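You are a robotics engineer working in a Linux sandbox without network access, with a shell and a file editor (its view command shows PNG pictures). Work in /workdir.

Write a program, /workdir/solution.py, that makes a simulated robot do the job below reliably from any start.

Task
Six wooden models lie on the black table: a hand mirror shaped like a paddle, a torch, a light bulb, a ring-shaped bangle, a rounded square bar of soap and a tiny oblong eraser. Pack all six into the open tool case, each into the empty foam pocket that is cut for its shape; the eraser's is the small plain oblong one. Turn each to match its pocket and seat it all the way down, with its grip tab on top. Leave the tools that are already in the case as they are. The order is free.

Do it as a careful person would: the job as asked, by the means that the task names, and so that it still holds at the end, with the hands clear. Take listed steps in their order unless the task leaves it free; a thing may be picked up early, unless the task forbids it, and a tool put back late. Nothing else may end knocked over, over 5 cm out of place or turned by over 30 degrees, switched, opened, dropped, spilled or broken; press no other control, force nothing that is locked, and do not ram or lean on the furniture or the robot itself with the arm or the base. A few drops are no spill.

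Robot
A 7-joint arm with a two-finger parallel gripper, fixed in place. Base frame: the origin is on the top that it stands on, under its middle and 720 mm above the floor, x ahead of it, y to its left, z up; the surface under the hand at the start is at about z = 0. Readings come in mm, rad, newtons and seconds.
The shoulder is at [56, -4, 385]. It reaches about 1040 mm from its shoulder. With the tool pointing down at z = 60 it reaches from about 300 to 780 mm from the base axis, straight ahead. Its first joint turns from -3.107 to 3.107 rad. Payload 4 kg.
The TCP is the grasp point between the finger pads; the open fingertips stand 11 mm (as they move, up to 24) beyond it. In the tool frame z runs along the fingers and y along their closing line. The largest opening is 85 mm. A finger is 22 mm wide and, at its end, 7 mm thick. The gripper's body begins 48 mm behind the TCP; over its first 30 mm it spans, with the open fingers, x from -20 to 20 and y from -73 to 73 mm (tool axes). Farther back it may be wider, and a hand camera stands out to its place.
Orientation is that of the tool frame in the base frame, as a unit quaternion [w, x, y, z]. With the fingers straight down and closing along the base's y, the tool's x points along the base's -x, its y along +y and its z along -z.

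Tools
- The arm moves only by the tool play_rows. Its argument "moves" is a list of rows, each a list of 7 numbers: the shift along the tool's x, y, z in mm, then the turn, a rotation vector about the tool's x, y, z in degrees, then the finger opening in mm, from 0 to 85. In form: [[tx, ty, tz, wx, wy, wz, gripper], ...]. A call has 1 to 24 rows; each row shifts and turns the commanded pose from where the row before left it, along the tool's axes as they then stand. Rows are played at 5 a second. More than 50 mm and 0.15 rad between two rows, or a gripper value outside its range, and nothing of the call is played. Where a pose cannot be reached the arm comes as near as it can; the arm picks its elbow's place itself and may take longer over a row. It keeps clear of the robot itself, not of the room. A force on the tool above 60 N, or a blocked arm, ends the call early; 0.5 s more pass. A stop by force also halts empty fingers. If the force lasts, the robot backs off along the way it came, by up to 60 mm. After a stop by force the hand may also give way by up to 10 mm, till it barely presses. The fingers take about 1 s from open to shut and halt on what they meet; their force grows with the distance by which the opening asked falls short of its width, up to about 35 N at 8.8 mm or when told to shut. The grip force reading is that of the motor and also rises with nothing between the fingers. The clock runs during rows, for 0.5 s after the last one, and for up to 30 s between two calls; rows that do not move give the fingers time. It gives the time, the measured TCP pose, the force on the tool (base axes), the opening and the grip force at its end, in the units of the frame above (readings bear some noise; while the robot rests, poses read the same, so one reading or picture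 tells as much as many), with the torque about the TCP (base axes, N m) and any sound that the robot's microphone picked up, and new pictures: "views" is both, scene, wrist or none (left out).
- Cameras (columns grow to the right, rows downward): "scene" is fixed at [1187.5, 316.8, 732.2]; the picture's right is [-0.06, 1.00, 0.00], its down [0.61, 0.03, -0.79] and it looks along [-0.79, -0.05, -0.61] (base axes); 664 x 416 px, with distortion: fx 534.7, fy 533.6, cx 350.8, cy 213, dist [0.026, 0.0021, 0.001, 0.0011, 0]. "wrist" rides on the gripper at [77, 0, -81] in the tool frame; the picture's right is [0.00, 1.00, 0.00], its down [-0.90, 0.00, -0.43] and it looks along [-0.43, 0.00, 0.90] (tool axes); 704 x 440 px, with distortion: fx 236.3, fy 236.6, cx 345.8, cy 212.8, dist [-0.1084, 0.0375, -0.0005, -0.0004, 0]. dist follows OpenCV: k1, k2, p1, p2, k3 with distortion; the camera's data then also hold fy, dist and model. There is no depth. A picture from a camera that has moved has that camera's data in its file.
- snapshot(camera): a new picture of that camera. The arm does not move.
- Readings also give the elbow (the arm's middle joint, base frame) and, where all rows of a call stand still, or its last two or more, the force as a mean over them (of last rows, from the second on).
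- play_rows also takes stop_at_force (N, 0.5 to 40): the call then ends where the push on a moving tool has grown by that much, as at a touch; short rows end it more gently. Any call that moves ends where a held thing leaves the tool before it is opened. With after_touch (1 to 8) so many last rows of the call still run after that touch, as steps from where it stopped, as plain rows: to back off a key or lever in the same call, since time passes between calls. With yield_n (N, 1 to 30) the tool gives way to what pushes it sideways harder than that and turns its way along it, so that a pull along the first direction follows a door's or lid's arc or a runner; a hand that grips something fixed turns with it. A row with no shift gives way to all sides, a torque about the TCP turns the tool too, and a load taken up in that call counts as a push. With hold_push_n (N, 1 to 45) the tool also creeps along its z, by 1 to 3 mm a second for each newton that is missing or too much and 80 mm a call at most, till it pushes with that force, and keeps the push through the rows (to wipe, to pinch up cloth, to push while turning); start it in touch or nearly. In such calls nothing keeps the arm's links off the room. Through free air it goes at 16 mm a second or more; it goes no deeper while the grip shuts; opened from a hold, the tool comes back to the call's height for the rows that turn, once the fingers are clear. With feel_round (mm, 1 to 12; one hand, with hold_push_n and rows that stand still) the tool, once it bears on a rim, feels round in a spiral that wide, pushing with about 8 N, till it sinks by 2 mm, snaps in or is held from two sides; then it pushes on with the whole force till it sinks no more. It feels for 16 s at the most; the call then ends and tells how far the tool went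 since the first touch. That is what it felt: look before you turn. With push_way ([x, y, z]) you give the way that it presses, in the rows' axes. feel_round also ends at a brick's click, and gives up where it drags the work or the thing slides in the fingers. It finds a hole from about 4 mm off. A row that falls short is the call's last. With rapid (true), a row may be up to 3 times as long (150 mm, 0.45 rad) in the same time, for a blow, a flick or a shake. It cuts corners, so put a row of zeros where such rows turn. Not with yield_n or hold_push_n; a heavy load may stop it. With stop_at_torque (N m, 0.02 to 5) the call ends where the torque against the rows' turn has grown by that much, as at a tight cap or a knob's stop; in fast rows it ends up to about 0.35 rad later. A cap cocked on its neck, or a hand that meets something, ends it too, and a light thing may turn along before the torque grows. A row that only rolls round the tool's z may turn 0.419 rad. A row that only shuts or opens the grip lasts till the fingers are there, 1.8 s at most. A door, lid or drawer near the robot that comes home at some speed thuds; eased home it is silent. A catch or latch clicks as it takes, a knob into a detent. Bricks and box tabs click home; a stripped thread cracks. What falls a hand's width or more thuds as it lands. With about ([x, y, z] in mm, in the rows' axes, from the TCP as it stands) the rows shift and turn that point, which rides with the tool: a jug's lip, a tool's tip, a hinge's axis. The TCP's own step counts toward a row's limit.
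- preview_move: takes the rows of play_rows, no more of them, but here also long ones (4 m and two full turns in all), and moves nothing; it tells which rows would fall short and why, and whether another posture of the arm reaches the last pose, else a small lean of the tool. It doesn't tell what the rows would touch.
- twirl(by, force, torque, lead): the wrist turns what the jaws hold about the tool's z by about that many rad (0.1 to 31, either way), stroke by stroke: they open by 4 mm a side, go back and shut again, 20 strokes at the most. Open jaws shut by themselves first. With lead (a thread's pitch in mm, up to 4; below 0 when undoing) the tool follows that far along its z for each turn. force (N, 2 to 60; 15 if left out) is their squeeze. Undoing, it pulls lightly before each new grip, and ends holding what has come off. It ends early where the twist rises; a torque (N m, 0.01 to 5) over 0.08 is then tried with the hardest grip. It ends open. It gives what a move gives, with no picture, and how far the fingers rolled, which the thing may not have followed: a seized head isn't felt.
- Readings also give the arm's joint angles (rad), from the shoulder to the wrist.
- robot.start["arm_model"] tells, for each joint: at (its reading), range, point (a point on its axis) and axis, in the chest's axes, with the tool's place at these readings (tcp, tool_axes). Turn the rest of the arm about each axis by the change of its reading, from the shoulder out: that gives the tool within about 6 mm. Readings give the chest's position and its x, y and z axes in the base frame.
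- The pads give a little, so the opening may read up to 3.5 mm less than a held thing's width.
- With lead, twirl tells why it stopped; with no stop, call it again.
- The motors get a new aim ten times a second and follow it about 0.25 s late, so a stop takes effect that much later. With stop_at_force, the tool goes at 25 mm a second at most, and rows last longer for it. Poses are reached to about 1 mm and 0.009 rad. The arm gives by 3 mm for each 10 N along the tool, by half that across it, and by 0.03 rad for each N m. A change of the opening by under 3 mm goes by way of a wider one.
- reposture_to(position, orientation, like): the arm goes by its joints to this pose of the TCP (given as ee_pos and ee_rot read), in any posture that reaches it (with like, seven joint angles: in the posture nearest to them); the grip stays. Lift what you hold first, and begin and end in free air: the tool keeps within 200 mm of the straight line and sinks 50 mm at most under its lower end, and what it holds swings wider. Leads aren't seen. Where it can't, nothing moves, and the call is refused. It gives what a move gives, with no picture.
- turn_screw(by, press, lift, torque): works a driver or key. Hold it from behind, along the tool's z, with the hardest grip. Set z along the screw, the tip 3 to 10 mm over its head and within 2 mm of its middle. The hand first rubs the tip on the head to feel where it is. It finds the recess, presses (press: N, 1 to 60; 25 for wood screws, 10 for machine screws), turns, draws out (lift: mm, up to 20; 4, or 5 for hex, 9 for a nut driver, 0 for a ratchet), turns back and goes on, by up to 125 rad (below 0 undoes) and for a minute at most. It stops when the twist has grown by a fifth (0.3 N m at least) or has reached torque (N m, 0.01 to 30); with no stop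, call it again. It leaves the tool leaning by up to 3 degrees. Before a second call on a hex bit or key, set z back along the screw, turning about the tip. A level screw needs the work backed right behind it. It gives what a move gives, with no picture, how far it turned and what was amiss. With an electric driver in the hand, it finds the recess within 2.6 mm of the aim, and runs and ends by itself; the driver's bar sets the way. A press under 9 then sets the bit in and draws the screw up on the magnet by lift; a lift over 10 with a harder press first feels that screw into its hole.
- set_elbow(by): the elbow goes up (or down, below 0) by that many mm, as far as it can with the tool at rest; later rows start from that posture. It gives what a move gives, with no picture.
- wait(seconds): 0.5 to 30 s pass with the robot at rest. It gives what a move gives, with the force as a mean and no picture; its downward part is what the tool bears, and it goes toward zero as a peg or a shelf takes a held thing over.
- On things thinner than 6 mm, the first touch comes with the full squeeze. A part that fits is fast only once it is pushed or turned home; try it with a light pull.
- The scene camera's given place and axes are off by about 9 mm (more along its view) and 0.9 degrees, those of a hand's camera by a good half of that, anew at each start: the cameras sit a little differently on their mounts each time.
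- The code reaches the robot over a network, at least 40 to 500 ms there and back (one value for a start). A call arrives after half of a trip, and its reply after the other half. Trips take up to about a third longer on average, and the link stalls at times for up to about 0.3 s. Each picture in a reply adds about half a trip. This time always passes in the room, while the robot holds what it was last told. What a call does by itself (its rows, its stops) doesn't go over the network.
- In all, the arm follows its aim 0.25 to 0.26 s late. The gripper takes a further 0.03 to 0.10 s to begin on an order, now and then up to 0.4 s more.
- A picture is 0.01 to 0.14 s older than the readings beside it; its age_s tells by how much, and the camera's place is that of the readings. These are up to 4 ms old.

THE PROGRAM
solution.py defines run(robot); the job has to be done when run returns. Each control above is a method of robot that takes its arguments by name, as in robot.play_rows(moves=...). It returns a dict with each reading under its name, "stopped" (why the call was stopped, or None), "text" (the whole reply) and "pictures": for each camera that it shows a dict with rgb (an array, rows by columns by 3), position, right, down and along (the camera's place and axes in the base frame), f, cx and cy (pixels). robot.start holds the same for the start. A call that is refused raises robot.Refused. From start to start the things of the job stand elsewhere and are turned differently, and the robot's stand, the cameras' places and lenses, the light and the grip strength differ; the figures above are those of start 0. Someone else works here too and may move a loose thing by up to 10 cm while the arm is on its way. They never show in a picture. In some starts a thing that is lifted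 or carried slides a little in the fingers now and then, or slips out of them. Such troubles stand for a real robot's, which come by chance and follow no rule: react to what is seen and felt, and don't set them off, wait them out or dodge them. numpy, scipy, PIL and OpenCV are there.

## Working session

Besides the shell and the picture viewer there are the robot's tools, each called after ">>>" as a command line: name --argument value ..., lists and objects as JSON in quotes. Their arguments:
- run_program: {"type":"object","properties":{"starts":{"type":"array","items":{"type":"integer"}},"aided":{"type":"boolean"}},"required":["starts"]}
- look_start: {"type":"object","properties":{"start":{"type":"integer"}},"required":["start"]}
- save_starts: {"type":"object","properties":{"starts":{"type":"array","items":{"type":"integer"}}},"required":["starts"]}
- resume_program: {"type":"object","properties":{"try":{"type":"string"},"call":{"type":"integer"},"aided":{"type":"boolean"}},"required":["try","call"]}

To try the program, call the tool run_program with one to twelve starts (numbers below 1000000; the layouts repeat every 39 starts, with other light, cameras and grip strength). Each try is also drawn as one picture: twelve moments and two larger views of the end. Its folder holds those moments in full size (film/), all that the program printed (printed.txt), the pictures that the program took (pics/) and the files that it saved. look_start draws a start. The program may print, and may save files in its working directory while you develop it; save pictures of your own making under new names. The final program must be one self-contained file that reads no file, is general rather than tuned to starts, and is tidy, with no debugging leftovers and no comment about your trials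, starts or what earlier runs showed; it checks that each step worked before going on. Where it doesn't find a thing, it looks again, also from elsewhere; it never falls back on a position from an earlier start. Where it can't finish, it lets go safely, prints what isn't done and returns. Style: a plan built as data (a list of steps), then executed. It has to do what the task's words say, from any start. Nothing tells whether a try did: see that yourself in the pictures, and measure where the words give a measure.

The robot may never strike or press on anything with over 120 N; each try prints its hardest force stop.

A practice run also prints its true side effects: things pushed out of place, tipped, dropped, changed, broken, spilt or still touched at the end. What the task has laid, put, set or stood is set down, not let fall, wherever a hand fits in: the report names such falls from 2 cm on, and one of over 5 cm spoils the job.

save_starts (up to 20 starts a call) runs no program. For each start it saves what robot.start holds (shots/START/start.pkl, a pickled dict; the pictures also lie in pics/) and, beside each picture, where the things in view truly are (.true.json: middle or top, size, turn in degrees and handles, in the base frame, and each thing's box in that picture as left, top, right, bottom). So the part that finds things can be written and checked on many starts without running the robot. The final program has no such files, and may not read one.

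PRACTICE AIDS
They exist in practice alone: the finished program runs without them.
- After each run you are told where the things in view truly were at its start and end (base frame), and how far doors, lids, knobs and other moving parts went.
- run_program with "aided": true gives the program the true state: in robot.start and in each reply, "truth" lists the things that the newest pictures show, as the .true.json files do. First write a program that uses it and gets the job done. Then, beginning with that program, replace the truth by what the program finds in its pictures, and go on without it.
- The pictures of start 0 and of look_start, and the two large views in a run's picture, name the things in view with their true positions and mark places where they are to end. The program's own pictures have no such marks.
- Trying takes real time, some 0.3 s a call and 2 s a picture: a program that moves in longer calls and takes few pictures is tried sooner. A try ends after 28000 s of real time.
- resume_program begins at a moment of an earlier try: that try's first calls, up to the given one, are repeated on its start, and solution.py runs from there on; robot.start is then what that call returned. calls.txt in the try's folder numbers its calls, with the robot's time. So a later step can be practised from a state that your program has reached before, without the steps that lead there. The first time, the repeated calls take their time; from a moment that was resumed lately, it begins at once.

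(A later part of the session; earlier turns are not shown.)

>>> run_program --starts '[28,29,30,31,32,33,34,35,36,37,38]'

```text
start 28: the program ran to its end; ended at 691 s after 320 calls; force stops 0; side effects: none; picture: runs/026_start28/film.png
truly, at the start (base frame, mm): wooden hand mirror middle [567.0, 701.0, 18.0], turned 135.0 degrees; mirror pocket top [494.0, -46.0, 189.0], turned 0.0 degrees; wooden bangle middle [36.0, 585.0, 16.0], turned -35.0 degrees; bangle pocket top [486.0, 48.0, 191.0], turned 60.0 degrees; wooden eraser middle [326.0, 533.0, 16.0], turned 119.0 degrees; eraser pocket top [404.0, 3.0, 193.0], turned -90.0 degrees; wooden soap bar middle [397.0, 435.0, 20.0], turned 0.0 degrees; soap pocket top [580.0, 49.0, 185.0], turned -90.0 degrees; wooden light bulb middle [315.0, 431.0, 38.0], turned 95.0 degrees; bulb pocket top [571.0, 129.0, 165.0], turned -128.0 degrees; wooden torch middle [374.0, 792.0, 29.0], turned -88.0 degrees; torch pocket top [642.0, 206.0, 173.0], turned 180.0 degrees; near case latch middle [333.0, 326.0, 168.0], turned to 176.0 degrees (shut 0.0, open 176.0); wooden screwdriver middle [376.0, 205.0, 205.0], turned 180.0 degrees; large wooden spanner middle [388.0, 132.0, 211.0], turned 1.0 degrees; wooden perfume bottle middle [307.0, -4.0, 209.0], turned 92.0 degrees
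truly, at the end (base frame, mm): wooden hand mirror middle [494.0, -47.0, 207.0], turned 0.0 degrees; mirror pocket top [494.0, -46.0, 189.0], turned 0.0 degrees; wooden bangle middle [486.0, 48.0, 207.0], turned 60.0 degrees; bangle pocket top [486.0, 48.0, 191.0], turned 60.0 degrees; wooden eraser middle [405.0, 3.0, 208.0], turned 90.0 degrees; eraser pocket top [404.0, 3.0, 193.0], turned -90.0 degrees; wooden soap bar middle [580.0, 51.0, 204.0], turned -90.0 degrees; soap pocket top [580.0, 49.0, 185.0], turned -90.0 degrees; wooden light bulb middle [572.0, 128.0, 203.0], turned -128.0 degrees; bulb pocket top [571.0, 129.0, 165.0], turned -128.0 degrees; wooden torch middle [641.0, 207.0, 201.0], turned 180.0 degrees; torch pocket top [642.0, 206.0, 173.0], turned -180.0 degrees; large wooden spanner middle [388.0, 132.0, 211.0], turned 1.0 degrees; wooden screwdriver middle [376.0, 205.0, 205.0], turned 180.0 degrees; near case latch middle [333.0, 326.0, 168.0], turned to 176.0 degrees (shut 0.0, open 176.0); wooden perfume bottle middle [307.0, -4.0, 209.0], turned 92.0 degrees
truly, parts that move: near case latch turns from 0 (shut) to 176 (open) degrees: 176 at the start, 176 to 176 on the way, 176 at the end; far case latch turns from 0 (shut) to 176 (open) degrees: 176 at the start, 176 to 176 on the way, 176 at the end; red sunglasses left temple turns from 88 (shut) to 0 (open) degrees: -0 at the start, -0 to -0 on the way, -0 at the end; red sunglasses right temple turns from 88 (shut) to 0 (open) degrees: 0 at the start, 0 to 0 on the way, 0 at the end
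pack the eraser: it slipped out of the fingers
pack the eraser: it slipped out of the fingers
All six models are in their pockets.

start 29: the program ran to its end; ended at 717 s after 331 calls; force stops 0; side effects: none; picture: runs/026_start29/film.png
truly, at the start (base frame, mm): wooden hand mirror middle [759.0, -196.0, 18.0], turned 32.0 degrees; mirror pocket top [356.0, -355.0, 198.0], turned -45.0 degrees; wooden bangle middle [270.0, 133.0, 16.0], turned -38.0 degrees; bangle pocket top [417.0, -282.0, 200.0], turned 15.0 degrees; wooden eraser middle [590.0, 106.0, 16.0], turned -16.0 degrees; eraser pocket top [327.0, -256.0, 199.0], turned -135.0 degrees; wooden soap bar middle [858.0, 335.0, 20.0], turned 174.0 degrees; soap pocket top [484.0, -347.0, 197.0], turned -135.0 degrees; wooden light bulb middle [610.0, 308.0, 38.0], turned -33.0 degrees; bulb pocket top [535.0, -285.0, 176.0], turned -173.0 degrees; wooden torch middle [1029.0, 38.0, 29.0], turned 109.0 degrees; torch pocket top [638.0, -280.0, 186.0], turned 135.0 degrees; near case latch middle [504.0, 23.0, 173.0], turned to 176.0 degrees (shut 0.0, open 176.0); wooden screwdriver middle [450.0, -93.0, 211.0], turned 135.0 degrees; large wooden spanner middle [406.0, -153.0, 217.0], turned -44.0 degrees
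truly, at the end (base frame, mm): wooden hand mirror middle [355.0, -354.0, 216.0], turned -45.0 degrees; mirror pocket top [356.0, -355.0, 198.0], turned -45.0 degrees; wooden bangle middle [414.0, -281.0, 216.0], turned 14.0 degrees; bangle pocket top [417.0, -282.0, 200.0], turned 15.0 degrees; wooden eraser middle [326.0, -255.0, 215.0], turned -135.0 degrees; eraser pocket top [327.0, -256.0, 199.0], turned -135.0 degrees; wooden soap bar middle [484.0, -346.0, 216.0], turned 45.0 degrees; soap pocket top [484.0, -347.0, 197.0], turned -135.0 degrees; wooden light bulb middle [535.0, -286.0, 215.0], turned -173.0 degrees; bulb pocket top [535.0, -285.0, 176.0], turned -173.0 degrees; wooden torch middle [638.0, -280.0, 215.0], turned 135.0 degrees; torch pocket top [638.0, -280.0, 186.0], turned 135.0 degrees; wooden screwdriver middle [450.0, -93.0, 211.0], turned 135.0 degrees; near case latch middle [504.0, 23.0, 173.0], turned to 176.0 degrees (shut 0.0, open 176.0); large wooden spanner middle [406.0, -153.0, 217.0], turned -44.0 degrees; wooden perfume bottle middle [254.0, -192.0, 212.0], turned -45.0 degrees
truly, parts that move: near case latch turns from 0 (shut) to 176 (open) degrees: 176 at the start, 176 to 176 on the way, 176 at the end; far case latch turns from 0 (shut) to 176 (open) degrees: 176 at the start, 176 to 176 on the way, 176 at the end; red sunglasses left temple turns from 88 (shut) to 0 (open) degrees: -0 at the start, -0 to -0 on the way, -0 at the end; red sunglasses right temple turns from 88 (shut) to 0 (open) degrees: 0 at the start, 0 to 0 on the way, 0 at the end; near stay arm turns from -4 (shut) to 175 (open) degrees: -0 at the start, -0 to -0 on the way, -0 at the end; tool case lid turns from 0 (shut) to 94 (open) degrees: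 93.9 at the start, 93.9 to 93.9 on the way, 93.9 at the end
pack the torch: it slipped out of the fingers
pack the bangle: it slipped out of the fingers
All six models are in their pockets.

start 30: the program ran to its end; ended at 585 s after 265 calls; force stops 0; side effects: none; picture: runs/026_start30/film.png
truly, at the start (base frame, mm): wooden hand mirror middle [659.0, 332.0, 18.0], turned 68.0 degrees; mirror pocket top [494.0, -147.0, 189.0], turned 0.0 degrees; wooden bangle middle [224.0, 587.0, 16.0], turned 175.0 degrees; bangle pocket top [486.0, -52.0, 191.0], turned 60.0 degrees; wooden eraser middle [201.0, 268.0, 16.0], turned -151.0 degrees; eraser pocket top [404.0, -97.0, 193.0], turned -90.0 degrees; wooden soap bar middle [288.0, 450.0, 20.0], turned 85.0 degrees; soap pocket top [580.0, -51.0, 185.0], turned -90.0 degrees; wooden light bulb middle [305.0, 351.0, 38.0], turned -120.0 degrees; bulb pocket top [571.0, 29.0, 165.0], turned -128.0 degrees; wooden torch middle [559.0, 667.0, 29.0], turned 30.0 degrees; torch pocket top [642.0, 106.0, 173.0], turned 180.0 degrees; large wooden spanner middle [388.0, 32.0, 211.0], turned 1.0 degrees; wooden perfume bottle middle [307.0, -104.0, 209.0], turned 92.0 degrees; near stay arm middle [188.0, -144.0, 262.0], turned to -0.0 degrees (shut -4.0, open 175.0); wooden screwdriver middle [376.0, 105.0, 205.0], turned 180.0 degrees
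truly, at the end (base frame, mm): wooden hand mirror middle [495.0, -147.0, 207.0], turned 0.0 degrees; mirror pocket top [494.0, -147.0, 189.0], turned 0.0 degrees; wooden bangle middle [486.0, -51.0, 207.0], turned 60.0 degrees; bangle pocket top [486.0, -52.0, 191.0], turned 60.0 degrees; wooden eraser middle [406.0, -97.0, 208.0], turned 90.0 degrees; eraser pocket top [404.0, -97.0, 193.0], turned -90.0 degrees; wooden soap bar middle [581.0, -50.0, 204.0], turned 0.0 degrees; soap pocket top [580.0, -51.0, 185.0], turned -90.0 degrees; wooden light bulb middle [572.0, 27.0, 203.0], turned -128.0 degrees; bulb pocket top [571.0, 29.0, 165.0], turned -128.0 degrees; wooden torch middle [644.0, 105.0, 201.0], turned 180.0 degrees; torch pocket top [642.0, 106.0, 173.0], turned 180.0 degrees; wooden screwdriver middle [376.0, 105.0, 205.0], turned 180.0 degrees; large wooden spanner middle [388.0, 32.0, 211.0], turned 1.0 degrees; near case latch middle [333.0, 226.0, 168.0], turned to 176.0 degrees (shut 0.0, open 176.0); far case latch middle [693.0, 226.0, 168.0], turned to 176.0 degrees (shut 0.0, open 176.0)
truly, parts that move: near stay arm turns from -4 (shut) to 175 (open) degrees: -0 at the start, -0 to -0 on the way, -0 at the end; tool case lid turns from 0 (shut) to 94 (open) degrees: 93.9 at the start, 93.9 to 93.9 on the way, 93.9 at the end; near case latch turns from 0 (shut) to 176 (open) degrees: 176 at the start, 176 to 176 on the way, 176 at the end; far case latch turns from 0 (shut) to 176 (open) degrees: 176 at the start, 176 to 176 on the way, 176 at the end; far stay arm turns from -4 (shut) to 175 (open) degrees: -0 at the start, -0 to -0 on the way, -0 at the end
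All six models are in their pockets.

start 31: the program ran to its end; ended at 2377 s after 764 calls; force stops 0; side effects: none; picture: runs/026_start31/film.png
truly, at the start (base frame, mm): wooden hand mirror middle [430.0, 17.0, 68.0], turned 80.0 degrees; mirror pocket top [500.0, -352.0, 200.0], turned 0.0 degrees; wooden bangle middle [157.0, 353.0, 16.0], turned -146.0 degrees; bangle pocket top [492.0, -257.0, 203.0], turned 60.0 degrees; wooden eraser middle [268.0, 503.0, 16.0], turned 137.0 degrees; eraser pocket top [410.0, -302.0, 202.0], turned -90.0 degrees; wooden soap bar middle [411.0, 480.0, 20.0], turned -151.0 degrees; soap pocket top [586.0, -256.0, 200.0], turned -90.0 degrees; wooden light bulb middle [280.0, 288.0, 38.0], turned 168.0 degrees; bulb pocket top [578.0, -175.0, 181.0], turned -128.0 degrees; wooden torch middle [628.0, 194.0, 29.0], turned 75.0 degrees; torch pocket top [648.0, -99.0, 192.0], turned -180.0 degrees; large wooden spanner middle [393.0, -174.0, 222.0], turned 1.0 degrees; wooden screwdriver middle [380.0, -102.0, 217.0], turned 179.0 degrees; wooden perfume bottle middle [314.0, -307.0, 215.0], turned 27.0 degrees; near case latch middle [339.0, 21.0, 181.0], turned to 176.0 degrees (shut 0.0, open 176.0)
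truly, at the end (base frame, mm): wooden hand mirror middle [499.0, -347.0, 216.0], turned 0.0 degrees; mirror pocket top [500.0, -349.0, 198.0], turned 0.0 degrees; wooden bangle middle [491.0, -255.0, 216.0], turned 60.0 degrees; bangle pocket top [492.0, -255.0, 200.0], turned 60.0 degrees; wooden eraser middle [409.0, -300.0, 215.0], turned 90.0 degrees; eraser pocket top [410.0, -300.0, 199.0], turned -90.0 degrees; wooden soap bar middle [584.0, -253.0, 216.0], turned 90.0 degrees; soap pocket top [587.0, -253.0, 197.0], turned -90.0 degrees; wooden light bulb middle [578.0, -176.0, 214.0], turned -128.0 degrees; bulb pocket top [578.0, -173.0, 176.0], turned -128.0 degrees; wooden torch middle [648.0, -98.0, 215.0], turned -180.0 degrees; torch pocket top [648.0, -97.0, 186.0], turned -180.0 degrees; large wooden spanner middle [393.0, -172.0, 217.0], turned 1.0 degrees; wooden screwdriver middle [380.0, -100.0, 211.0], turned 179.0 degrees; wooden perfume bottle middle [314.0, -305.0, 212.0], turned 0.0 degrees; perfume bottle cap middle [315.0, -342.0, 200.0], turned 0.0 degrees
truly, parts that move: near case latch turns from 0 (shut) to 176 (open) degrees: 176 at the start, 176 to 176 on the way, 176 at the end; far case latch turns from 0 (shut) to 176 (open) degrees: 176 at the start, 176 to 176 on the way, 176 at the end; near stay arm turns from -4 (shut) to 175 (open) degrees: -0 at the start, -0 to -0 on the way, -0 at the end; red sunglasses left temple turns from 88 (shut) to 0 (open) degrees: -0 at the start, -0 to -0 on the way, -0 at the end
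pack the mirror: it had to be drawn into the open first
pack the mirror: it had to be drawn into the open first
pack the mirror: it is no longer where it was
pack the mirror: it had to be drawn into the open first
pack the mirror: it is no longer where it was
pack the mirror: it slipped out of the fingers
pack the mirror: it had to be drawn into the open first
pack the mirror: it had to be drawn into the open first
pack the mirror: it is no longer where it was
pack the mirror: it had to be drawn into the open first
pack the mirror: it is no longer where it was
pack the mirror: it had to be drawn into the open first
pack the mirror: it is no longer where it was
pack the mirror: it had to be drawn into the open first
pack the mirror: it is no longer where it was
pack the mirror: it slipped out of the fingers
pack the soap: it slipped out of the fingers
pack the mirror: it had to be drawn into the open first
pack the mirror: it had to be drawn into the open first
pack the mirror: it is no longer where it was
All six models are in their pockets.

start 32: the program ran to its end; ended at 679 s after 272 calls; force stops 0; side effects: none; picture: runs/026_start32/film.png
truly, at the start (base frame, mm): wooden hand mirror middle [255.0, 141.0, 18.0], turned 136.0 degrees; mirror pocket top [673.0, 382.0, 189.0], turned 135.0 degrees; wooden bangle middle [721.0, -403.0, 16.0], turned 154.0 degrees; bangle pocket top [612.0, 310.0, 191.0], turned -165.0 degrees; wooden eraser middle [346.0, -123.0, 16.0], turned 21.0 degrees; eraser pocket top [702.0, 283.0, 193.0], turned 45.0 degrees; wooden soap bar middle [161.0, -368.0, 20.0], turned 139.0 degrees; soap pocket top [545.0, 375.0, 185.0], turned 45.0 degrees; wooden light bulb middle [513.0, -202.0, 38.0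], turned -58.0 degrees; bulb pocket top [495.0, 312.0, 165.0], turned 7.0 degrees; wooden torch middle [81.0, -252.0, 29.0], turned 45.0 degrees; torch pocket top [391.0, 308.0, 173.0], turned -45.0 degrees; wooden pen middle [412.0, 479.0, 212.0], turned 45.0 degrees; far case latch middle [269.0, 260.0, 168.0], turned to 176.0 degrees (shut 0.0, open 176.0); sunglasses middle [29.0, 395.0, 329.0], turned 43.0 degrees; large wooden claw hammer middle [469.0, 466.0, 210.0], turned 45.0 degrees
truly, at the end (base frame, mm): wooden hand mirror middle [674.0, 382.0, 207.0], turned 135.0 degrees; mirror pocket top [673.0, 382.0, 189.0], turned 135.0 degrees; wooden bangle middle [612.0, 310.0, 207.0], turned -165.0 degrees; bangle pocket top [612.0, 310.0, 191.0], turned -165.0 degrees; wooden eraser middle [702.0, 284.0, 208.0], turned -135.0 degrees; eraser pocket top [702.0, 283.0, 193.0], turned 45.0 degrees; wooden soap bar middle [544.0, 377.0, 204.0], turned -45.0 degrees; soap pocket top [545.0, 375.0, 185.0], turned 45.0 degrees; wooden light bulb middle [496.0, 314.0, 203.0], turned 7.0 degrees; bulb pocket top [495.0, 312.0, 165.0], turned 7.0 degrees; wooden torch middle [391.0, 310.0, 201.0], turned -45.0 degrees; torch pocket top [391.0, 308.0, 173.0], turned -45.0 degrees; near case latch middle [524.0, 5.0, 168.0], turned to 176.0 degrees (shut 0.0, open 176.0); wooden screwdriver middle [579.0, 121.0, 205.0], turned -45.0 degrees; large wooden spanner middle [623.0, 181.0, 211.0], turned 136.0 degrees; far case latch middle [269.0, 260.0, 168.0], turned to 176.0 degrees (shut 0.0, open 176.0)
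truly, parts that move: far case latch turns from 0 (shut) to 176 (open) degrees: 176 at the start, 176 to 176 on the way, 176 at the end; near case latch turns from 0 (shut) to 176 (open) degrees: 176 at the start, 176 to 176 on the way, 176 at the end; near stay arm turns from -4 (shut) to 175 (open) degrees: -0 at the start, -0 to -0 on the way, -0 at the end; near stay link turns from 0 (shut) to 178 (open) degrees: -0 at the start, -0 to -0 on the way, -0 at the end; far stay arm turns from -4 (shut) to 175 (open) degrees: -0 at the start, -0 to -0 on the way, -0 at the end
All six models are in their pockets.

start 33: the program ran to its end; ended at 819 s after 358 calls; force stops 0; side effects: none; picture: runs/026_start33/film.png
truly, at the start (base frame, mm): wooden hand mirror middle [520.0, 379.0, 18.0], turned 33.0 degrees; mirror pocket top [494.0, -47.0, 189.0], turned 0.0 degrees; wooden bangle middle [3.0, 605.0, 16.0], turned -52.0 degrees; bangle pocket top [486.0, 48.0, 191.0], turned 60.0 degrees; wooden eraser middle [171.0, 592.0, 16.0], turned 27.0 degrees; eraser pocket top [404.0, 3.0, 193.0], turned -90.0 degrees; wooden soap bar middle [445.0, 771.0, 20.0], turned 83.0 degrees; soap pocket top [580.0, 49.0, 185.0], turned -90.0 degrees; wooden light bulb middle [436.0, 591.0, 38.0], turned -142.0 degrees; bulb pocket top [571.0, 129.0, 165.0], turned -128.0 degrees; wooden torch middle [702.0, 555.0, 29.0], turned 88.0 degrees; torch pocket top [642.0, 206.0, 173.0], turned 180.0 degrees; large wooden spanner middle [388.0, 132.0, 211.0], turned 1.0 degrees; wooden screwdriver middle [376.0, 205.0, 205.0], turned 180.0 degrees; wooden perfume bottle middle [307.0, -4.0, 209.0], turned 92.0 degrees; perfume bottle cap middle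 [307.0, -41.0, 197.0], turned 90.0 degrees
truly, at the end (base frame, mm): wooden hand mirror middle [494.0, -47.0, 207.0], turned 0.0 degrees; mirror pocket top [494.0, -47.0, 189.0], turned 0.0 degrees; wooden bangle middle [485.0, 48.0, 207.0], turned 60.0 degrees; bangle pocket top [486.0, 48.0, 191.0], turned 60.0 degrees; wooden eraser middle [404.0, 3.0, 208.0], turned -90.0 degrees; eraser pocket top [404.0, 3.0, 193.0], turned -90.0 degrees; wooden soap bar middle [581.0, 50.0, 204.0], turned -90.0 degrees; soap pocket top [580.0, 49.0, 185.0], turned -90.0 degrees; wooden light bulb middle [574.0, 129.0, 203.0], turned -129.0 degrees; bulb pocket top [571.0, 129.0, 165.0], turned -128.0 degrees; wooden torch middle [642.0, 206.0, 201.0], turned -180.0 degrees; torch pocket top [642.0, 206.0, 173.0], turned 180.0 degrees; large wooden spanner middle [388.0, 132.0, 211.0], turned 1.0 degrees; wooden screwdriver middle [376.0, 205.0, 205.0], turned 180.0 degrees; wooden perfume bottle middle [307.0, -4.0, 209.0], turned 92.0 degrees; perfume bottle cap middle [307.0, -41.0, 197.0], turned 90.0 degrees
truly, parts that move: near case latch turns from 0 (shut) to 176 (open) degrees: 176 at the start, 176 to 176 on the way, 176 at the end; far case latch turns from 0 (shut) to 176 (open) degrees: 176 at the start, 176 to 176 on the way, 176 at the end
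pack the bulb: it slipped out of the fingers
pack the soap: it slipped out of the fingers
pack the bangle: it slipped out of the fingers
All six models are in their pockets.

start 34: the program ran to its end; ended at 581 s after 247 calls; force stops 0; side effects: none; picture: runs/026_start34/film.png
truly, at the start (base frame, mm): wooden hand mirror middle [610.0, 578.0, 18.0], turned -178.0 degrees; mirror pocket top [494.0, 3.0, 189.0], turned 0.0 degrees; wooden bangle middle [313.0, 661.0, 16.0], turned 96.0 degrees; bangle pocket top [486.0, 98.0, 191.0], turned 60.0 degrees; wooden eraser middle [194.0, 758.0, 16.0], turned 145.0 degrees; eraser pocket top [404.0, 53.0, 193.0], turned -90.0 degrees; wooden soap bar middle [197.0, 858.0, 20.0], turned -9.0 degrees; soap pocket top [580.0, 99.0, 185.0], turned -90.0 degrees; wooden light bulb middle [336.0, 458.0, 38.0], turned 112.0 degrees; bulb pocket top [571.0, 179.0, 165.0], turned -128.0 degrees; wooden torch middle [540.0, 746.0, 29.0], turned -127.0 degrees; torch pocket top [642.0, 256.0, 173.0], turned 180.0 degrees; large wooden spanner middle [388.0, 182.0, 211.0], turned 1.0 degrees; wooden screwdriver middle [376.0, 255.0, 205.0], turned 180.0 degrees; wooden perfume bottle middle [307.0, 46.0, 209.0], turned 92.0 degrees; perfume bottle cap middle [307.0, 9.0, 197.0], turned 90.0 degrees
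truly, at the end (base frame, mm): wooden hand mirror middle [494.0, 3.0, 207.0], turned 0.0 degrees; mirror pocket top [494.0, 3.0, 189.0], turned 0.0 degrees; wooden bangle middle [486.0, 98.0, 207.0], turned 60.0 degrees; bangle pocket top [486.0, 98.0, 191.0], turned 60.0 degrees; wooden eraser middle [404.0, 54.0, 208.0], turned -90.0 degrees; eraser pocket top [404.0, 53.0, 193.0], turned -90.0 degrees; wooden soap bar middle [580.0, 100.0, 204.0], turned -180.0 degrees; soap pocket top [580.0, 99.0, 185.0], turned -90.0 degrees; wooden light bulb middle [572.0, 177.0, 203.0], turned -128.0 degrees; bulb pocket top [571.0, 179.0, 165.0], turned -128.0 degrees; wooden torch middle [644.0, 255.0, 201.0], turned -180.0 degrees; torch pocket top [642.0, 256.0, 173.0], turned 180.0 degrees; wooden screwdriver middle [376.0, 255.0, 205.0], turned 180.0 degrees; large wooden spanner middle [388.0, 182.0, 211.0], turned 1.0 degrees; near case latch middle [333.0, 376.0, 168.0], turned to 176.0 degrees (shut 0.0, open 176.0); far case latch middle [693.0, 376.0, 168.0], turned to 176.0 degrees (shut 0.0, open 176.0)
truly, parts that move: near stay arm turns from -4 (shut) to 175 (open) degrees: -0 at the start, -0 to -0 on the way, -0 at the end; near case latch turns from 0 (shut) to 176 (open) degrees: 176 at the start, 176 to 176 on the way, 176 at the end; far case latch turns from 0 (shut) to 176 (open) degrees: 176 at the start, 176 to 176 on the way, 176 at the end
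All six models are in their pockets.

start 35: the program ran to its end; ended at 698 s after 273 calls; force stops 0; side effects: none; picture: runs/026_start35/film.png
truly, at the start (base frame, mm): wooden hand mirror middle [638.0, 370.0, 18.0], turned 154.0 degrees; mirror pocket top [494.0, -46.0, 189.0], turned 0.0 degrees; wooden bangle middle [277.0, 610.0, 16.0], turned 53.0 degrees; bangle pocket top [486.0, 48.0, 191.0], turned 60.0 degrees; wooden eraser middle [186.0, 519.0, 16.0], turned 76.0 degrees; eraser pocket top [404.0, 3.0, 193.0], turned -90.0 degrees; wooden soap bar middle [260.0, 776.0, 20.0], turned -38.0 degrees; soap pocket top [580.0, 49.0, 185.0], turned -90.0 degrees; wooden light bulb middle [352.0, 499.0, 38.0], turned 34.0 degrees; wooden torch middle [598.0, 752.0, 29.0], turned -126.0 degrees; torch pocket top [642.0, 206.0, 173.0], turned 180.0 degrees; near case latch middle [333.0, 326.0, 168.0], turned to 176.0 degrees (shut 0.0, open 176.0); wooden screwdriver middle [376.0, 205.0, 205.0], turned 180.0 degrees; large wooden spanner middle [388.0, 132.0, 211.0], turned 1.0 degrees; wooden perfume bottle middle [307.0, -4.0, 209.0], turned 92.0 degrees
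truly, at the end (base frame, mm): wooden hand mirror middle [493.0, -47.0, 207.0], turned 0.0 degrees; mirror pocket top [494.0, -46.0, 189.0], turned 0.0 degrees; wooden bangle middle [486.0, 48.0, 207.0], turned 60.0 degrees; bangle pocket top [486.0, 48.0, 191.0], turned 60.0 degrees; wooden eraser middle [406.0, 4.0, 208.0], turned 90.0 degrees; eraser pocket top [404.0, 3.0, 193.0], turned -90.0 degrees; wooden soap bar middle [580.0, 49.0, 204.0], turned 180.0 degrees; soap pocket top [580.0, 49.0, 185.0], turned -90.0 degrees; wooden light bulb middle [572.0, 128.0, 203.0], turned -128.0 degrees; bulb pocket top [571.0, 129.0, 165.0], turned -128.0 degrees; wooden torch middle [643.0, 205.0, 201.0], turned 180.0 degrees; torch pocket top [642.0, 206.0, 173.0], turned -180.0 degrees; large wooden spanner middle [388.0, 132.0, 211.0], turned 1.0 degrees; wooden screwdriver middle [376.0, 205.0, 205.0], turned 180.0 degrees; wooden perfume bottle middle [307.0, -4.0, 209.0], turned 92.0 degrees; perfume bottle cap middle [307.0, -41.0, 197.0], turned 90.0 degrees
truly, parts that move: near case latch turns from 0 (shut) to 176 (open) degrees: 176 at the start, 176 to 176 on the way, 176 at the end; far case latch turns from 0 (shut) to 176 (open) degrees: 176 at the start, 176 to 176 on the way, 176 at the end; near stay arm turns from -4 (shut) to 175 (open) degrees: -0 at the start, -0 to -0 on the way, -0 at the end
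All six models are in their pockets.

start 36: the program ran to its end; ended at 672 s after 308 calls; force stops 0; side effects: none; picture: runs/026_start36/film.png
truly, at the start (base frame, mm): wooden hand mirror middle [720.0, 513.0, 18.0], turned 87.0 degrees; mirror pocket top [494.0, -47.0, 189.0], turned 0.0 degrees; wooden bangle middle [33.0, 557.0, 16.0], turned -168.0 degrees; bangle pocket top [486.0, 48.0, 191.0], turned 60.0 degrees; wooden eraser middle [162.0, 748.0, 16.0], turned 152.0 degrees; eraser pocket top [404.0, 3.0, 193.0], turned -90.0 degrees; wooden soap bar middle [295.0, 801.0, 20.0], turned -109.0 degrees; soap pocket top [580.0, 49.0, 185.0], turned -90.0 degrees; wooden light bulb middle [336.0, 476.0, 38.0], turned 138.0 degrees; bulb pocket top [571.0, 129.0, 165.0], turned -128.0 degrees; wooden torch middle [641.0, 760.0, 29.0], turned -90.0 degrees; torch pocket top [642.0, 206.0, 173.0], turned 180.0 degrees; near case latch middle [333.0, 326.0, 168.0], turned to 176.0 degrees (shut 0.0, open 176.0); wooden screwdriver middle [376.0, 205.0, 205.0], turned 180.0 degrees; large wooden spanner middle [388.0, 132.0, 211.0], turned 1.0 degrees
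truly, at the end (base frame, mm): wooden hand mirror middle [494.0, -47.0, 207.0], turned 0.0 degrees; mirror pocket top [494.0, -47.0, 189.0], turned 0.0 degrees; wooden bangle middle [486.0, 47.0, 207.0], turned 60.0 degrees; bangle pocket top [486.0, 48.0, 191.0], turned 60.0 degrees; wooden eraser middle [405.0, 3.0, 208.0], turned -90.0 degrees; eraser pocket top [404.0, 3.0, 193.0], turned -90.0 degrees; wooden soap bar middle [580.0, 48.0, 204.0], turned 90.0 degrees; soap pocket top [580.0, 49.0, 185.0], turned -90.0 degrees; wooden light bulb middle [572.0, 127.0, 203.0], turned -128.0 degrees; bulb pocket top [571.0, 129.0, 165.0], turned -128.0 degrees; wooden torch middle [642.0, 204.0, 201.0], turned 180.0 degrees; torch pocket top [642.0, 206.0, 173.0], turned 180.0 degrees; wooden screwdriver middle [376.0, 205.0, 205.0], turned 180.0 degrees; near case latch middle [333.0, 326.0, 168.0], turned to 176.0 degrees (shut 0.0, open 176.0); large wooden spanner middle [388.0, 132.0, 211.0], turned 1.0 degrees; wooden perfume bottle middle [307.0, -4.0, 209.0], turned 92.0 degrees
truly, parts that move: near case latch turns from 0 (shut) to 176 (open) degrees: 176 at the start, 176 to 176 on the way, 176 at the end; far case latch turns from 0 (shut) to 176 (open) degrees: 176 at the start, 176 to 176 on the way, 176 at the end; far stay arm turns from -4 (shut) to 175 (open) degrees: -0 at the start, -0 to -0 on the way, -0 at the end
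pack the torch: it slipped out of the fingers
pack the eraser: it slipped out of the fingers
All six models are in their pockets.

start 37: the program ran to its end; ended at 601 s after 264 calls; force stops 0; side effects: none; picture: runs/026_start37/film.png
truly, at the start (base frame, mm): wooden hand mirror middle [602.0, 400.0, 18.0], turned 10.0 degrees; mirror pocket top [494.0, -97.0, 189.0], turned 0.0 degrees; wooden bangle middle [162.0, 362.0, 16.0], turned 81.0 degrees; bangle pocket top [486.0, -2.0, 191.0], turned 60.0 degrees; wooden eraser middle [224.0, 439.0, 16.0], turned -64.0 degrees; eraser pocket top [404.0, -47.0, 193.0], turned -90.0 degrees; wooden soap bar middle [307.0, 674.0, 20.0], turned 90.0 degrees; soap pocket top [580.0, -1.0, 185.0], turned -90.0 degrees; wooden light bulb middle [304.0, 442.0, 38.0], turned 52.0 degrees; bulb pocket top [571.0, 79.0, 165.0], turned -128.0 degrees; wooden torch middle [608.0, 762.0, 29.0], turned 117.0 degrees; torch pocket top [642.0, 156.0, 173.0], turned 180.0 degrees; near case latch middle [333.0, 276.0, 168.0], turned to 176.0 degrees (shut 0.0, open 176.0); wooden screwdriver middle [376.0, 155.0, 205.0], turned 180.0 degrees; large wooden spanner middle [388.0, 82.0, 211.0], turned 1.0 degrees; wooden perfume bottle middle [307.0, -54.0, 209.0], turned 92.0 degrees
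truly, at the end (base frame, mm): wooden hand mirror middle [493.0, -97.0, 207.0], turned 0.0 degrees; mirror pocket top [494.0, -97.0, 189.0], turned 0.0 degrees; wooden bangle middle [486.0, -1.0, 207.0], turned 60.0 degrees; bangle pocket top [486.0, -2.0, 191.0], turned 60.0 degrees; wooden eraser middle [404.0, -47.0, 208.0], turned -90.0 degrees; eraser pocket top [404.0, -47.0, 193.0], turned -90.0 degrees; wooden soap bar middle [580.0, 0.0, 204.0], turned -90.0 degrees; soap pocket top [580.0, -1.0, 185.0], turned -90.0 degrees; wooden light bulb middle [573.0, 79.0, 203.0], turned -128.0 degrees; bulb pocket top [571.0, 79.0, 165.0], turned -128.0 degrees; wooden torch middle [642.0, 153.0, 201.0], turned -180.0 degrees; torch pocket top [642.0, 156.0, 173.0], turned 180.0 degrees; wooden screwdriver middle [376.0, 155.0, 205.0], turned 180.0 degrees; large wooden spanner middle [388.0, 82.0, 211.0], turned 1.0 degrees; near case latch middle [333.0, 276.0, 168.0], turned to 176.0 degrees (shut 0.0, open 176.0); tool case middle [513.0, 23.0, 135.0], turned -90.0 degrees
truly, parts that move: near case latch turns from 0 (shut) to 176 (open) degrees: 176 at the start, 176 to 176 on the way, 176 at the end; far case latch turns from 0 (shut) to 176 (open) degrees: 176 at the start, 176 to 176 on the way, 176 at the end; red sunglasses right temple turns from 88 (shut) to 0 (open) degrees: 0 at the start, 0 to 0 on the way, 0 at the end
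pack the torch: it slipped out of the fingers
All six models are in their pockets.

start 38: the program ran to its end; ended at 975 s after 411 calls; force stops 0; side effects: none; picture: runs/026_start38/film.png
truly, at the start (base frame, mm): wooden hand mirror middle [601.0, 175.0, 18.0], turned -99.0 degrees; mirror pocket top [877.0, -178.0, 189.0], turned 45.0 degrees; wooden bangle middle [103.0, -234.0, 16.0], turned -93.0 degrees; bangle pocket top [805.0, -117.0, 191.0], turned 105.0 degrees; wooden eraser middle [217.0, 179.0, 16.0], turned 25.0 degrees; eraser pocket top [778.0, -206.0, 193.0], turned -45.0 degrees; wooden soap bar middle [225.0, 310.0, 20.0], turned 149.0 degrees; soap pocket top [870.0, -49.0, 185.0], turned -45.0 degrees; wooden light bulb middle [396.0, 77.0, 38.0], turned 94.0 degrees; bulb pocket top [807.0, 1.0, 165.0], turned -83.0 degrees; wooden torch middle [358.0, 422.0, 29.0], turned -2.0 degrees; torch pocket top [803.0, 105.0, 173.0], turned -135.0 degrees; near case latch middle [500.0, -29.0, 168.0], turned to 176.0 degrees (shut 0.0, open 176.0); wooden screwdriver middle [616.0, -84.0, 205.0], turned -135.0 degrees; large wooden spanner middle [676.0, -127.0, 211.0], turned 46.0 degrees
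truly, at the end (base frame, mm): wooden hand mirror middle [878.0, -179.0, 207.0], turned 45.0 degrees; mirror pocket top [877.0, -178.0, 189.0], turned 45.0 degrees; wooden bangle middle [805.0, -117.0, 207.0], turned 105.0 degrees; bangle pocket top [805.0, -117.0, 191.0], turned 105.0 degrees; wooden eraser middle [779.0, -207.0, 208.0], turned 135.0 degrees; eraser pocket top [778.0, -206.0, 193.0], turned -45.0 degrees; wooden soap bar middle [870.0, -50.0, 204.0], turned 45.0 degrees; soap pocket top [870.0, -49.0, 185.0], turned -45.0 degrees; wooden light bulb middle [810.0, 1.0, 203.0], turned -84.0 degrees; bulb pocket top [807.0, 1.0, 165.0], turned -83.0 degrees; wooden torch middle [803.0, 105.0, 201.0], turned -135.0 degrees; torch pocket top [803.0, 105.0, 173.0], turned -135.0 degrees; wooden screwdriver middle [616.0, -84.0, 205.0], turned -135.0 degrees; near case latch middle [500.0, -29.0, 168.0], turned to 176.0 degrees (shut 0.0, open 176.0); large wooden spanner middle [676.0, -127.0, 211.0], turned 46.0 degrees; wooden perfume bottle middle [714.0, -280.0, 209.0], turned 137.0 degrees
truly, parts that move: near case latch turns from 0 (shut) to 176 (open) degrees: 176 at the start, 176 to 176 on the way, 176 at the end; near stay arm turns from -4 (shut) to 175 (open) degrees: -0 at the start, -0 to -0 on the way, -0 at the end; near stay link turns from 0 (shut) to 178 (open) degrees: -0 at the start, -0 to -0 on the way, -0 at the end; far case latch turns from 0 (shut) to 176 (open) degrees: 176 at the start, 176 to 176 on the way, 176 at the end; red sunglasses left temple turns from 88 (shut) to 0 (open) degrees: -0 at the start, -0 to -0 on the way, -0 at the end; red sunglasses right temple turns from 88 (shut) to 0 (open) degrees: 0 at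 the start, 0 to 0 on the way, 0 at the end; far stay arm turns from -4 (shut) to 175 (open) degrees: -0 at the start, -0 to -0 on the way, -0 at the end; tool case lid turns from 0 (shut) to 94 (open) degrees: 93.9 at the start, 93.9 to 93.9 on the way, 93.9 at the end
pack the mirror: it slipped out of the fingers
pack the mirror: it has been moved
pack the eraser: it slipped out of the fingers
pack the eraser: it slipped out of the fingers
All six models are in their pockets.
```

```bash
cd /workdir; ls; ls runs | tail -15; wc -l solution.py; ls runs/026_start31; cat runs/026_start31/printed.txt | head -100
```

```text
dev
pics
runs
shots
solution.py
start0
025_start1963
025_start1965
025_start1967
025_start1969
026_start28
026_start29
026_start30
026_start31
026_start32
026_start33
026_start34
026_start35
026_start36
026_start37
026_start38
1899 solution.py
calls.txt
film
film.png
pics
printed.txt
solution.py
pack the mirror: it had to be drawn into the open first
pack the mirror: it had to be drawn into the open first
pack the mirror: it is no longer where it was
pack the mirror: it had to be drawn into the open first
pack the mirror: it is no longer where it was
pack the mirror: it slipped out of the fingers
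pack the mirror: it had to be drawn into the open first
pack the mirror: it had to be drawn into the open first
pack the mirror: it is no longer where it was
pack the mirror: it had to be drawn into the open first
pack the mirror: it is no longer where it was
pack the mirror: it had to be drawn into the open first
pack the mirror: it is no longer where it was
pack the mirror: it had to be drawn into the open first
pack the mirror: it is no longer where it was
pack the mirror: it slipped out of the fingers
pack the soap: it slipped out of the fingers
pack the mirror: it had to be drawn into the open first
pack the mirror: it had to be drawn into the open first
pack the mirror: it is no longer where it was
All six models are in their pockets.
```

View /workdir/runs/026_start31/film.png

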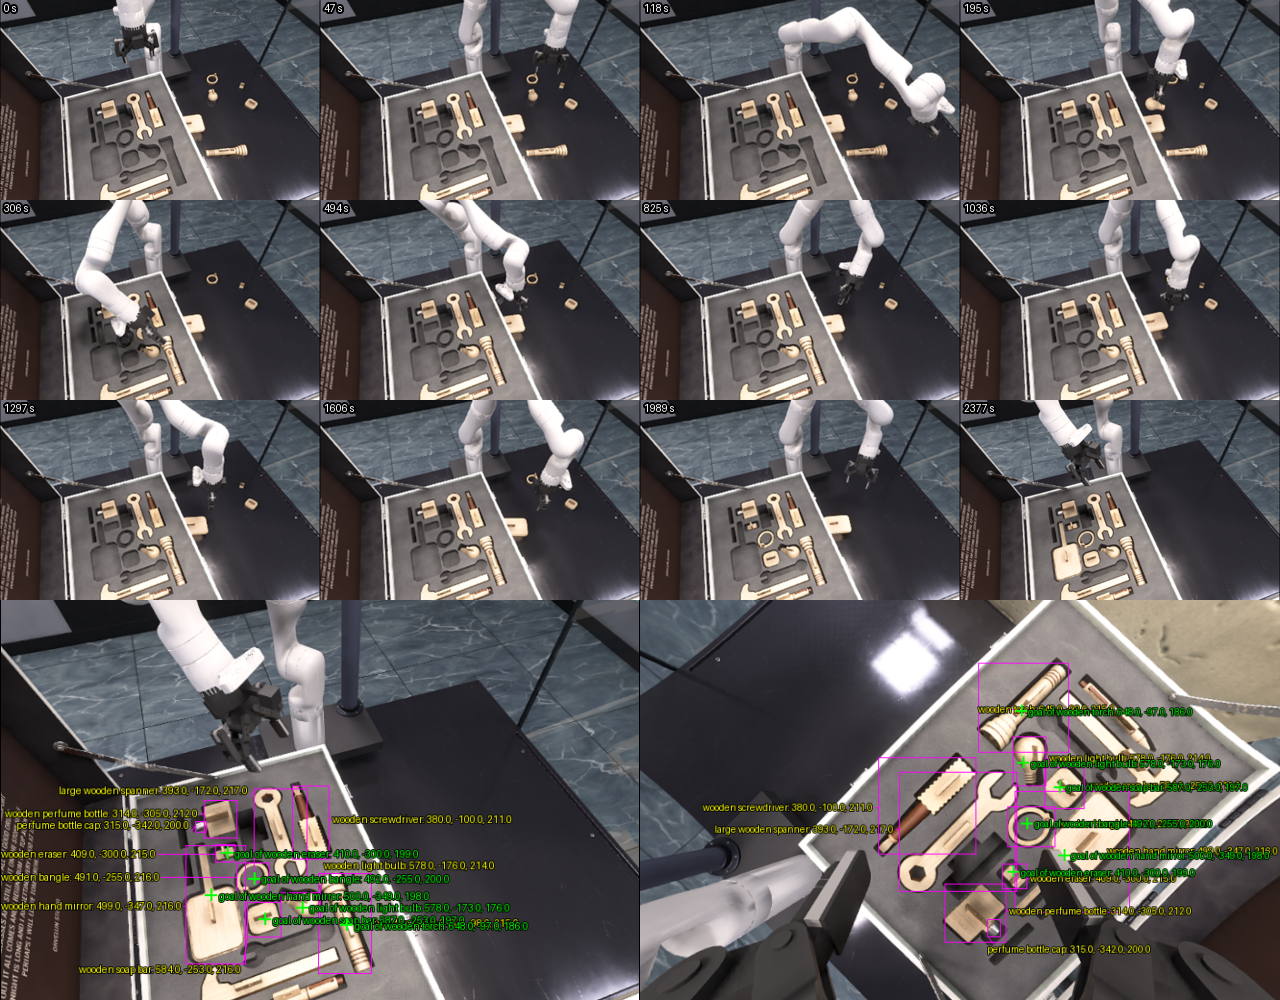

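```bash
cd /workdir; ls runs/026_start31/film runs/026_start31/pics | head -60; ls runs/026_start31/pics | wc -l; head -60 runs/026_start31/calls.txt
```

```text
runs/026_start31/film:
00_0s.png
01_47s.png
02_118s.png
03_195s.png
04_306s.png
05_494s.png
06_825s.png
07_1036s.png
08_1297s.png
09_1606s.png
10_1989s.png
11_2377s.png

runs/026_start31/pics:
000_scene.json
000_scene.png
000_wrist.json
000_wrist.png
001_wrist.json
001_wrist.png
002_scene.json
002_scene.png
006_wrist.json
006_wrist.png
013_wrist.json
013_wrist.png
015_wrist.json
015_wrist.png
019_wrist.json
019_wrist.png
023_wrist.json
023_wrist.png
027_wrist.json
027_wrist.png
033_wrist.json
033_wrist.png
040_wrist.json
040_wrist.png
044_wrist.json
044_wrist.png
048_wrist.json
048_wrist.png
052_wrist.json
052_wrist.png
059_wrist.json
059_wrist.png
067_wrist.json
067_wrist.png
071_wrist.json
071_wrist.png
075_wrist.json
075_wrist.png
079_wrist.json
079_wrist.png
088_wrist.json
088_wrist.png
092_wrist.json
092_wrist.png
100_wrist.json
368
1 0.8 s play_rows
2 1.1 s snapshot
3 5.8 s reposture_to
4 8.0 s reposture_to
5 8.9 s play_rows
6 11.8 s reposture_to
7 14.5 s reposture_to
8 17.1 s reposture_to
9 19.7 s reposture_to
10 20.6 s play_rows
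11 23.3 s reposture_to
12 24.2 s play_rows
13 27.4 s reposture_to
14 30.3 s reposture_to
15 31.2 s play_rows
16 34.8 s reposture_to
17 37.8 s reposture_to
18 38.6 s play_rows
19 41.1 s reposture_to
20 43.4 s reposture_to
21 44.2 s play_rows
22 47.4 s reposture_to
23 50.4 s reposture_to
24 53.4 s reposture_to
25 54.3 s play_rows
26 57.1 s reposture_to
27 59.7 s reposture_to
28 62.4 s reposture_to
29 65.0 s reposture_to
30 65.9 s play_rows
31 83.7 s reposture_to
32 86.1 s reposture_to
33 87.0 s play_rows
34 90.3 s reposture_to
35 93.2 s reposture_to
36 94.1 s play_rows
37 102.1 s reposture_to
38 104.7 s reposture_to
39 106.3 s play_rows
40 109.3 s reposture_to
41 112.2 s reposture_to
42 115.0 s reposture_to
43 117.9 s reposture_to
44 118.8 s play_rows
45 127.0 s reposture_to
46 130.1 s reposture_to
47 133.2 s reposture_to
48 136.2 s reposture_to
49 139.3 s reposture_to
50 140.2 s play_rows
51 143.2 s reposture_to
52 146.0 s reposture_to
53 146.8 s play_rows
54 154.0 s reposture_to
55 156.1 s reposture_to
56 157.0 s play_rows
57 160.0 s reposture_to
58 162.6 s reposture_to
59 163.5 s play_rows
60 168.6 s play_rows
```

>>> look_start --start 70

```text
time_s: 0.0
ee_pos: [334.2, 332.3, 461.9]
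ee_rot: [0.0, 0.0, 1.0, 0.0]
wrist_force: [0.5, -0.4, 0.2]
ft_torque: [0.01, 0.01, -0.02]
finger_gap: 85.1
finger_force: 0.1
joint angles: [0.93, 0.279, 0.073, 1.349, -0.021, 1.515, 2.283]
elbow: [136.7, 87.1, 788.1]
chest position: [0.0, 0.1, 384.8]
chest axes: [[1.0, 0.0, 0.0], [0.0, 1.0, 0.0], [0.0, 0.0, 1.0]]
pictures: runs/027_start70/pics/000_scene.png, runs/027_start70/pics/000_wrist.png
```

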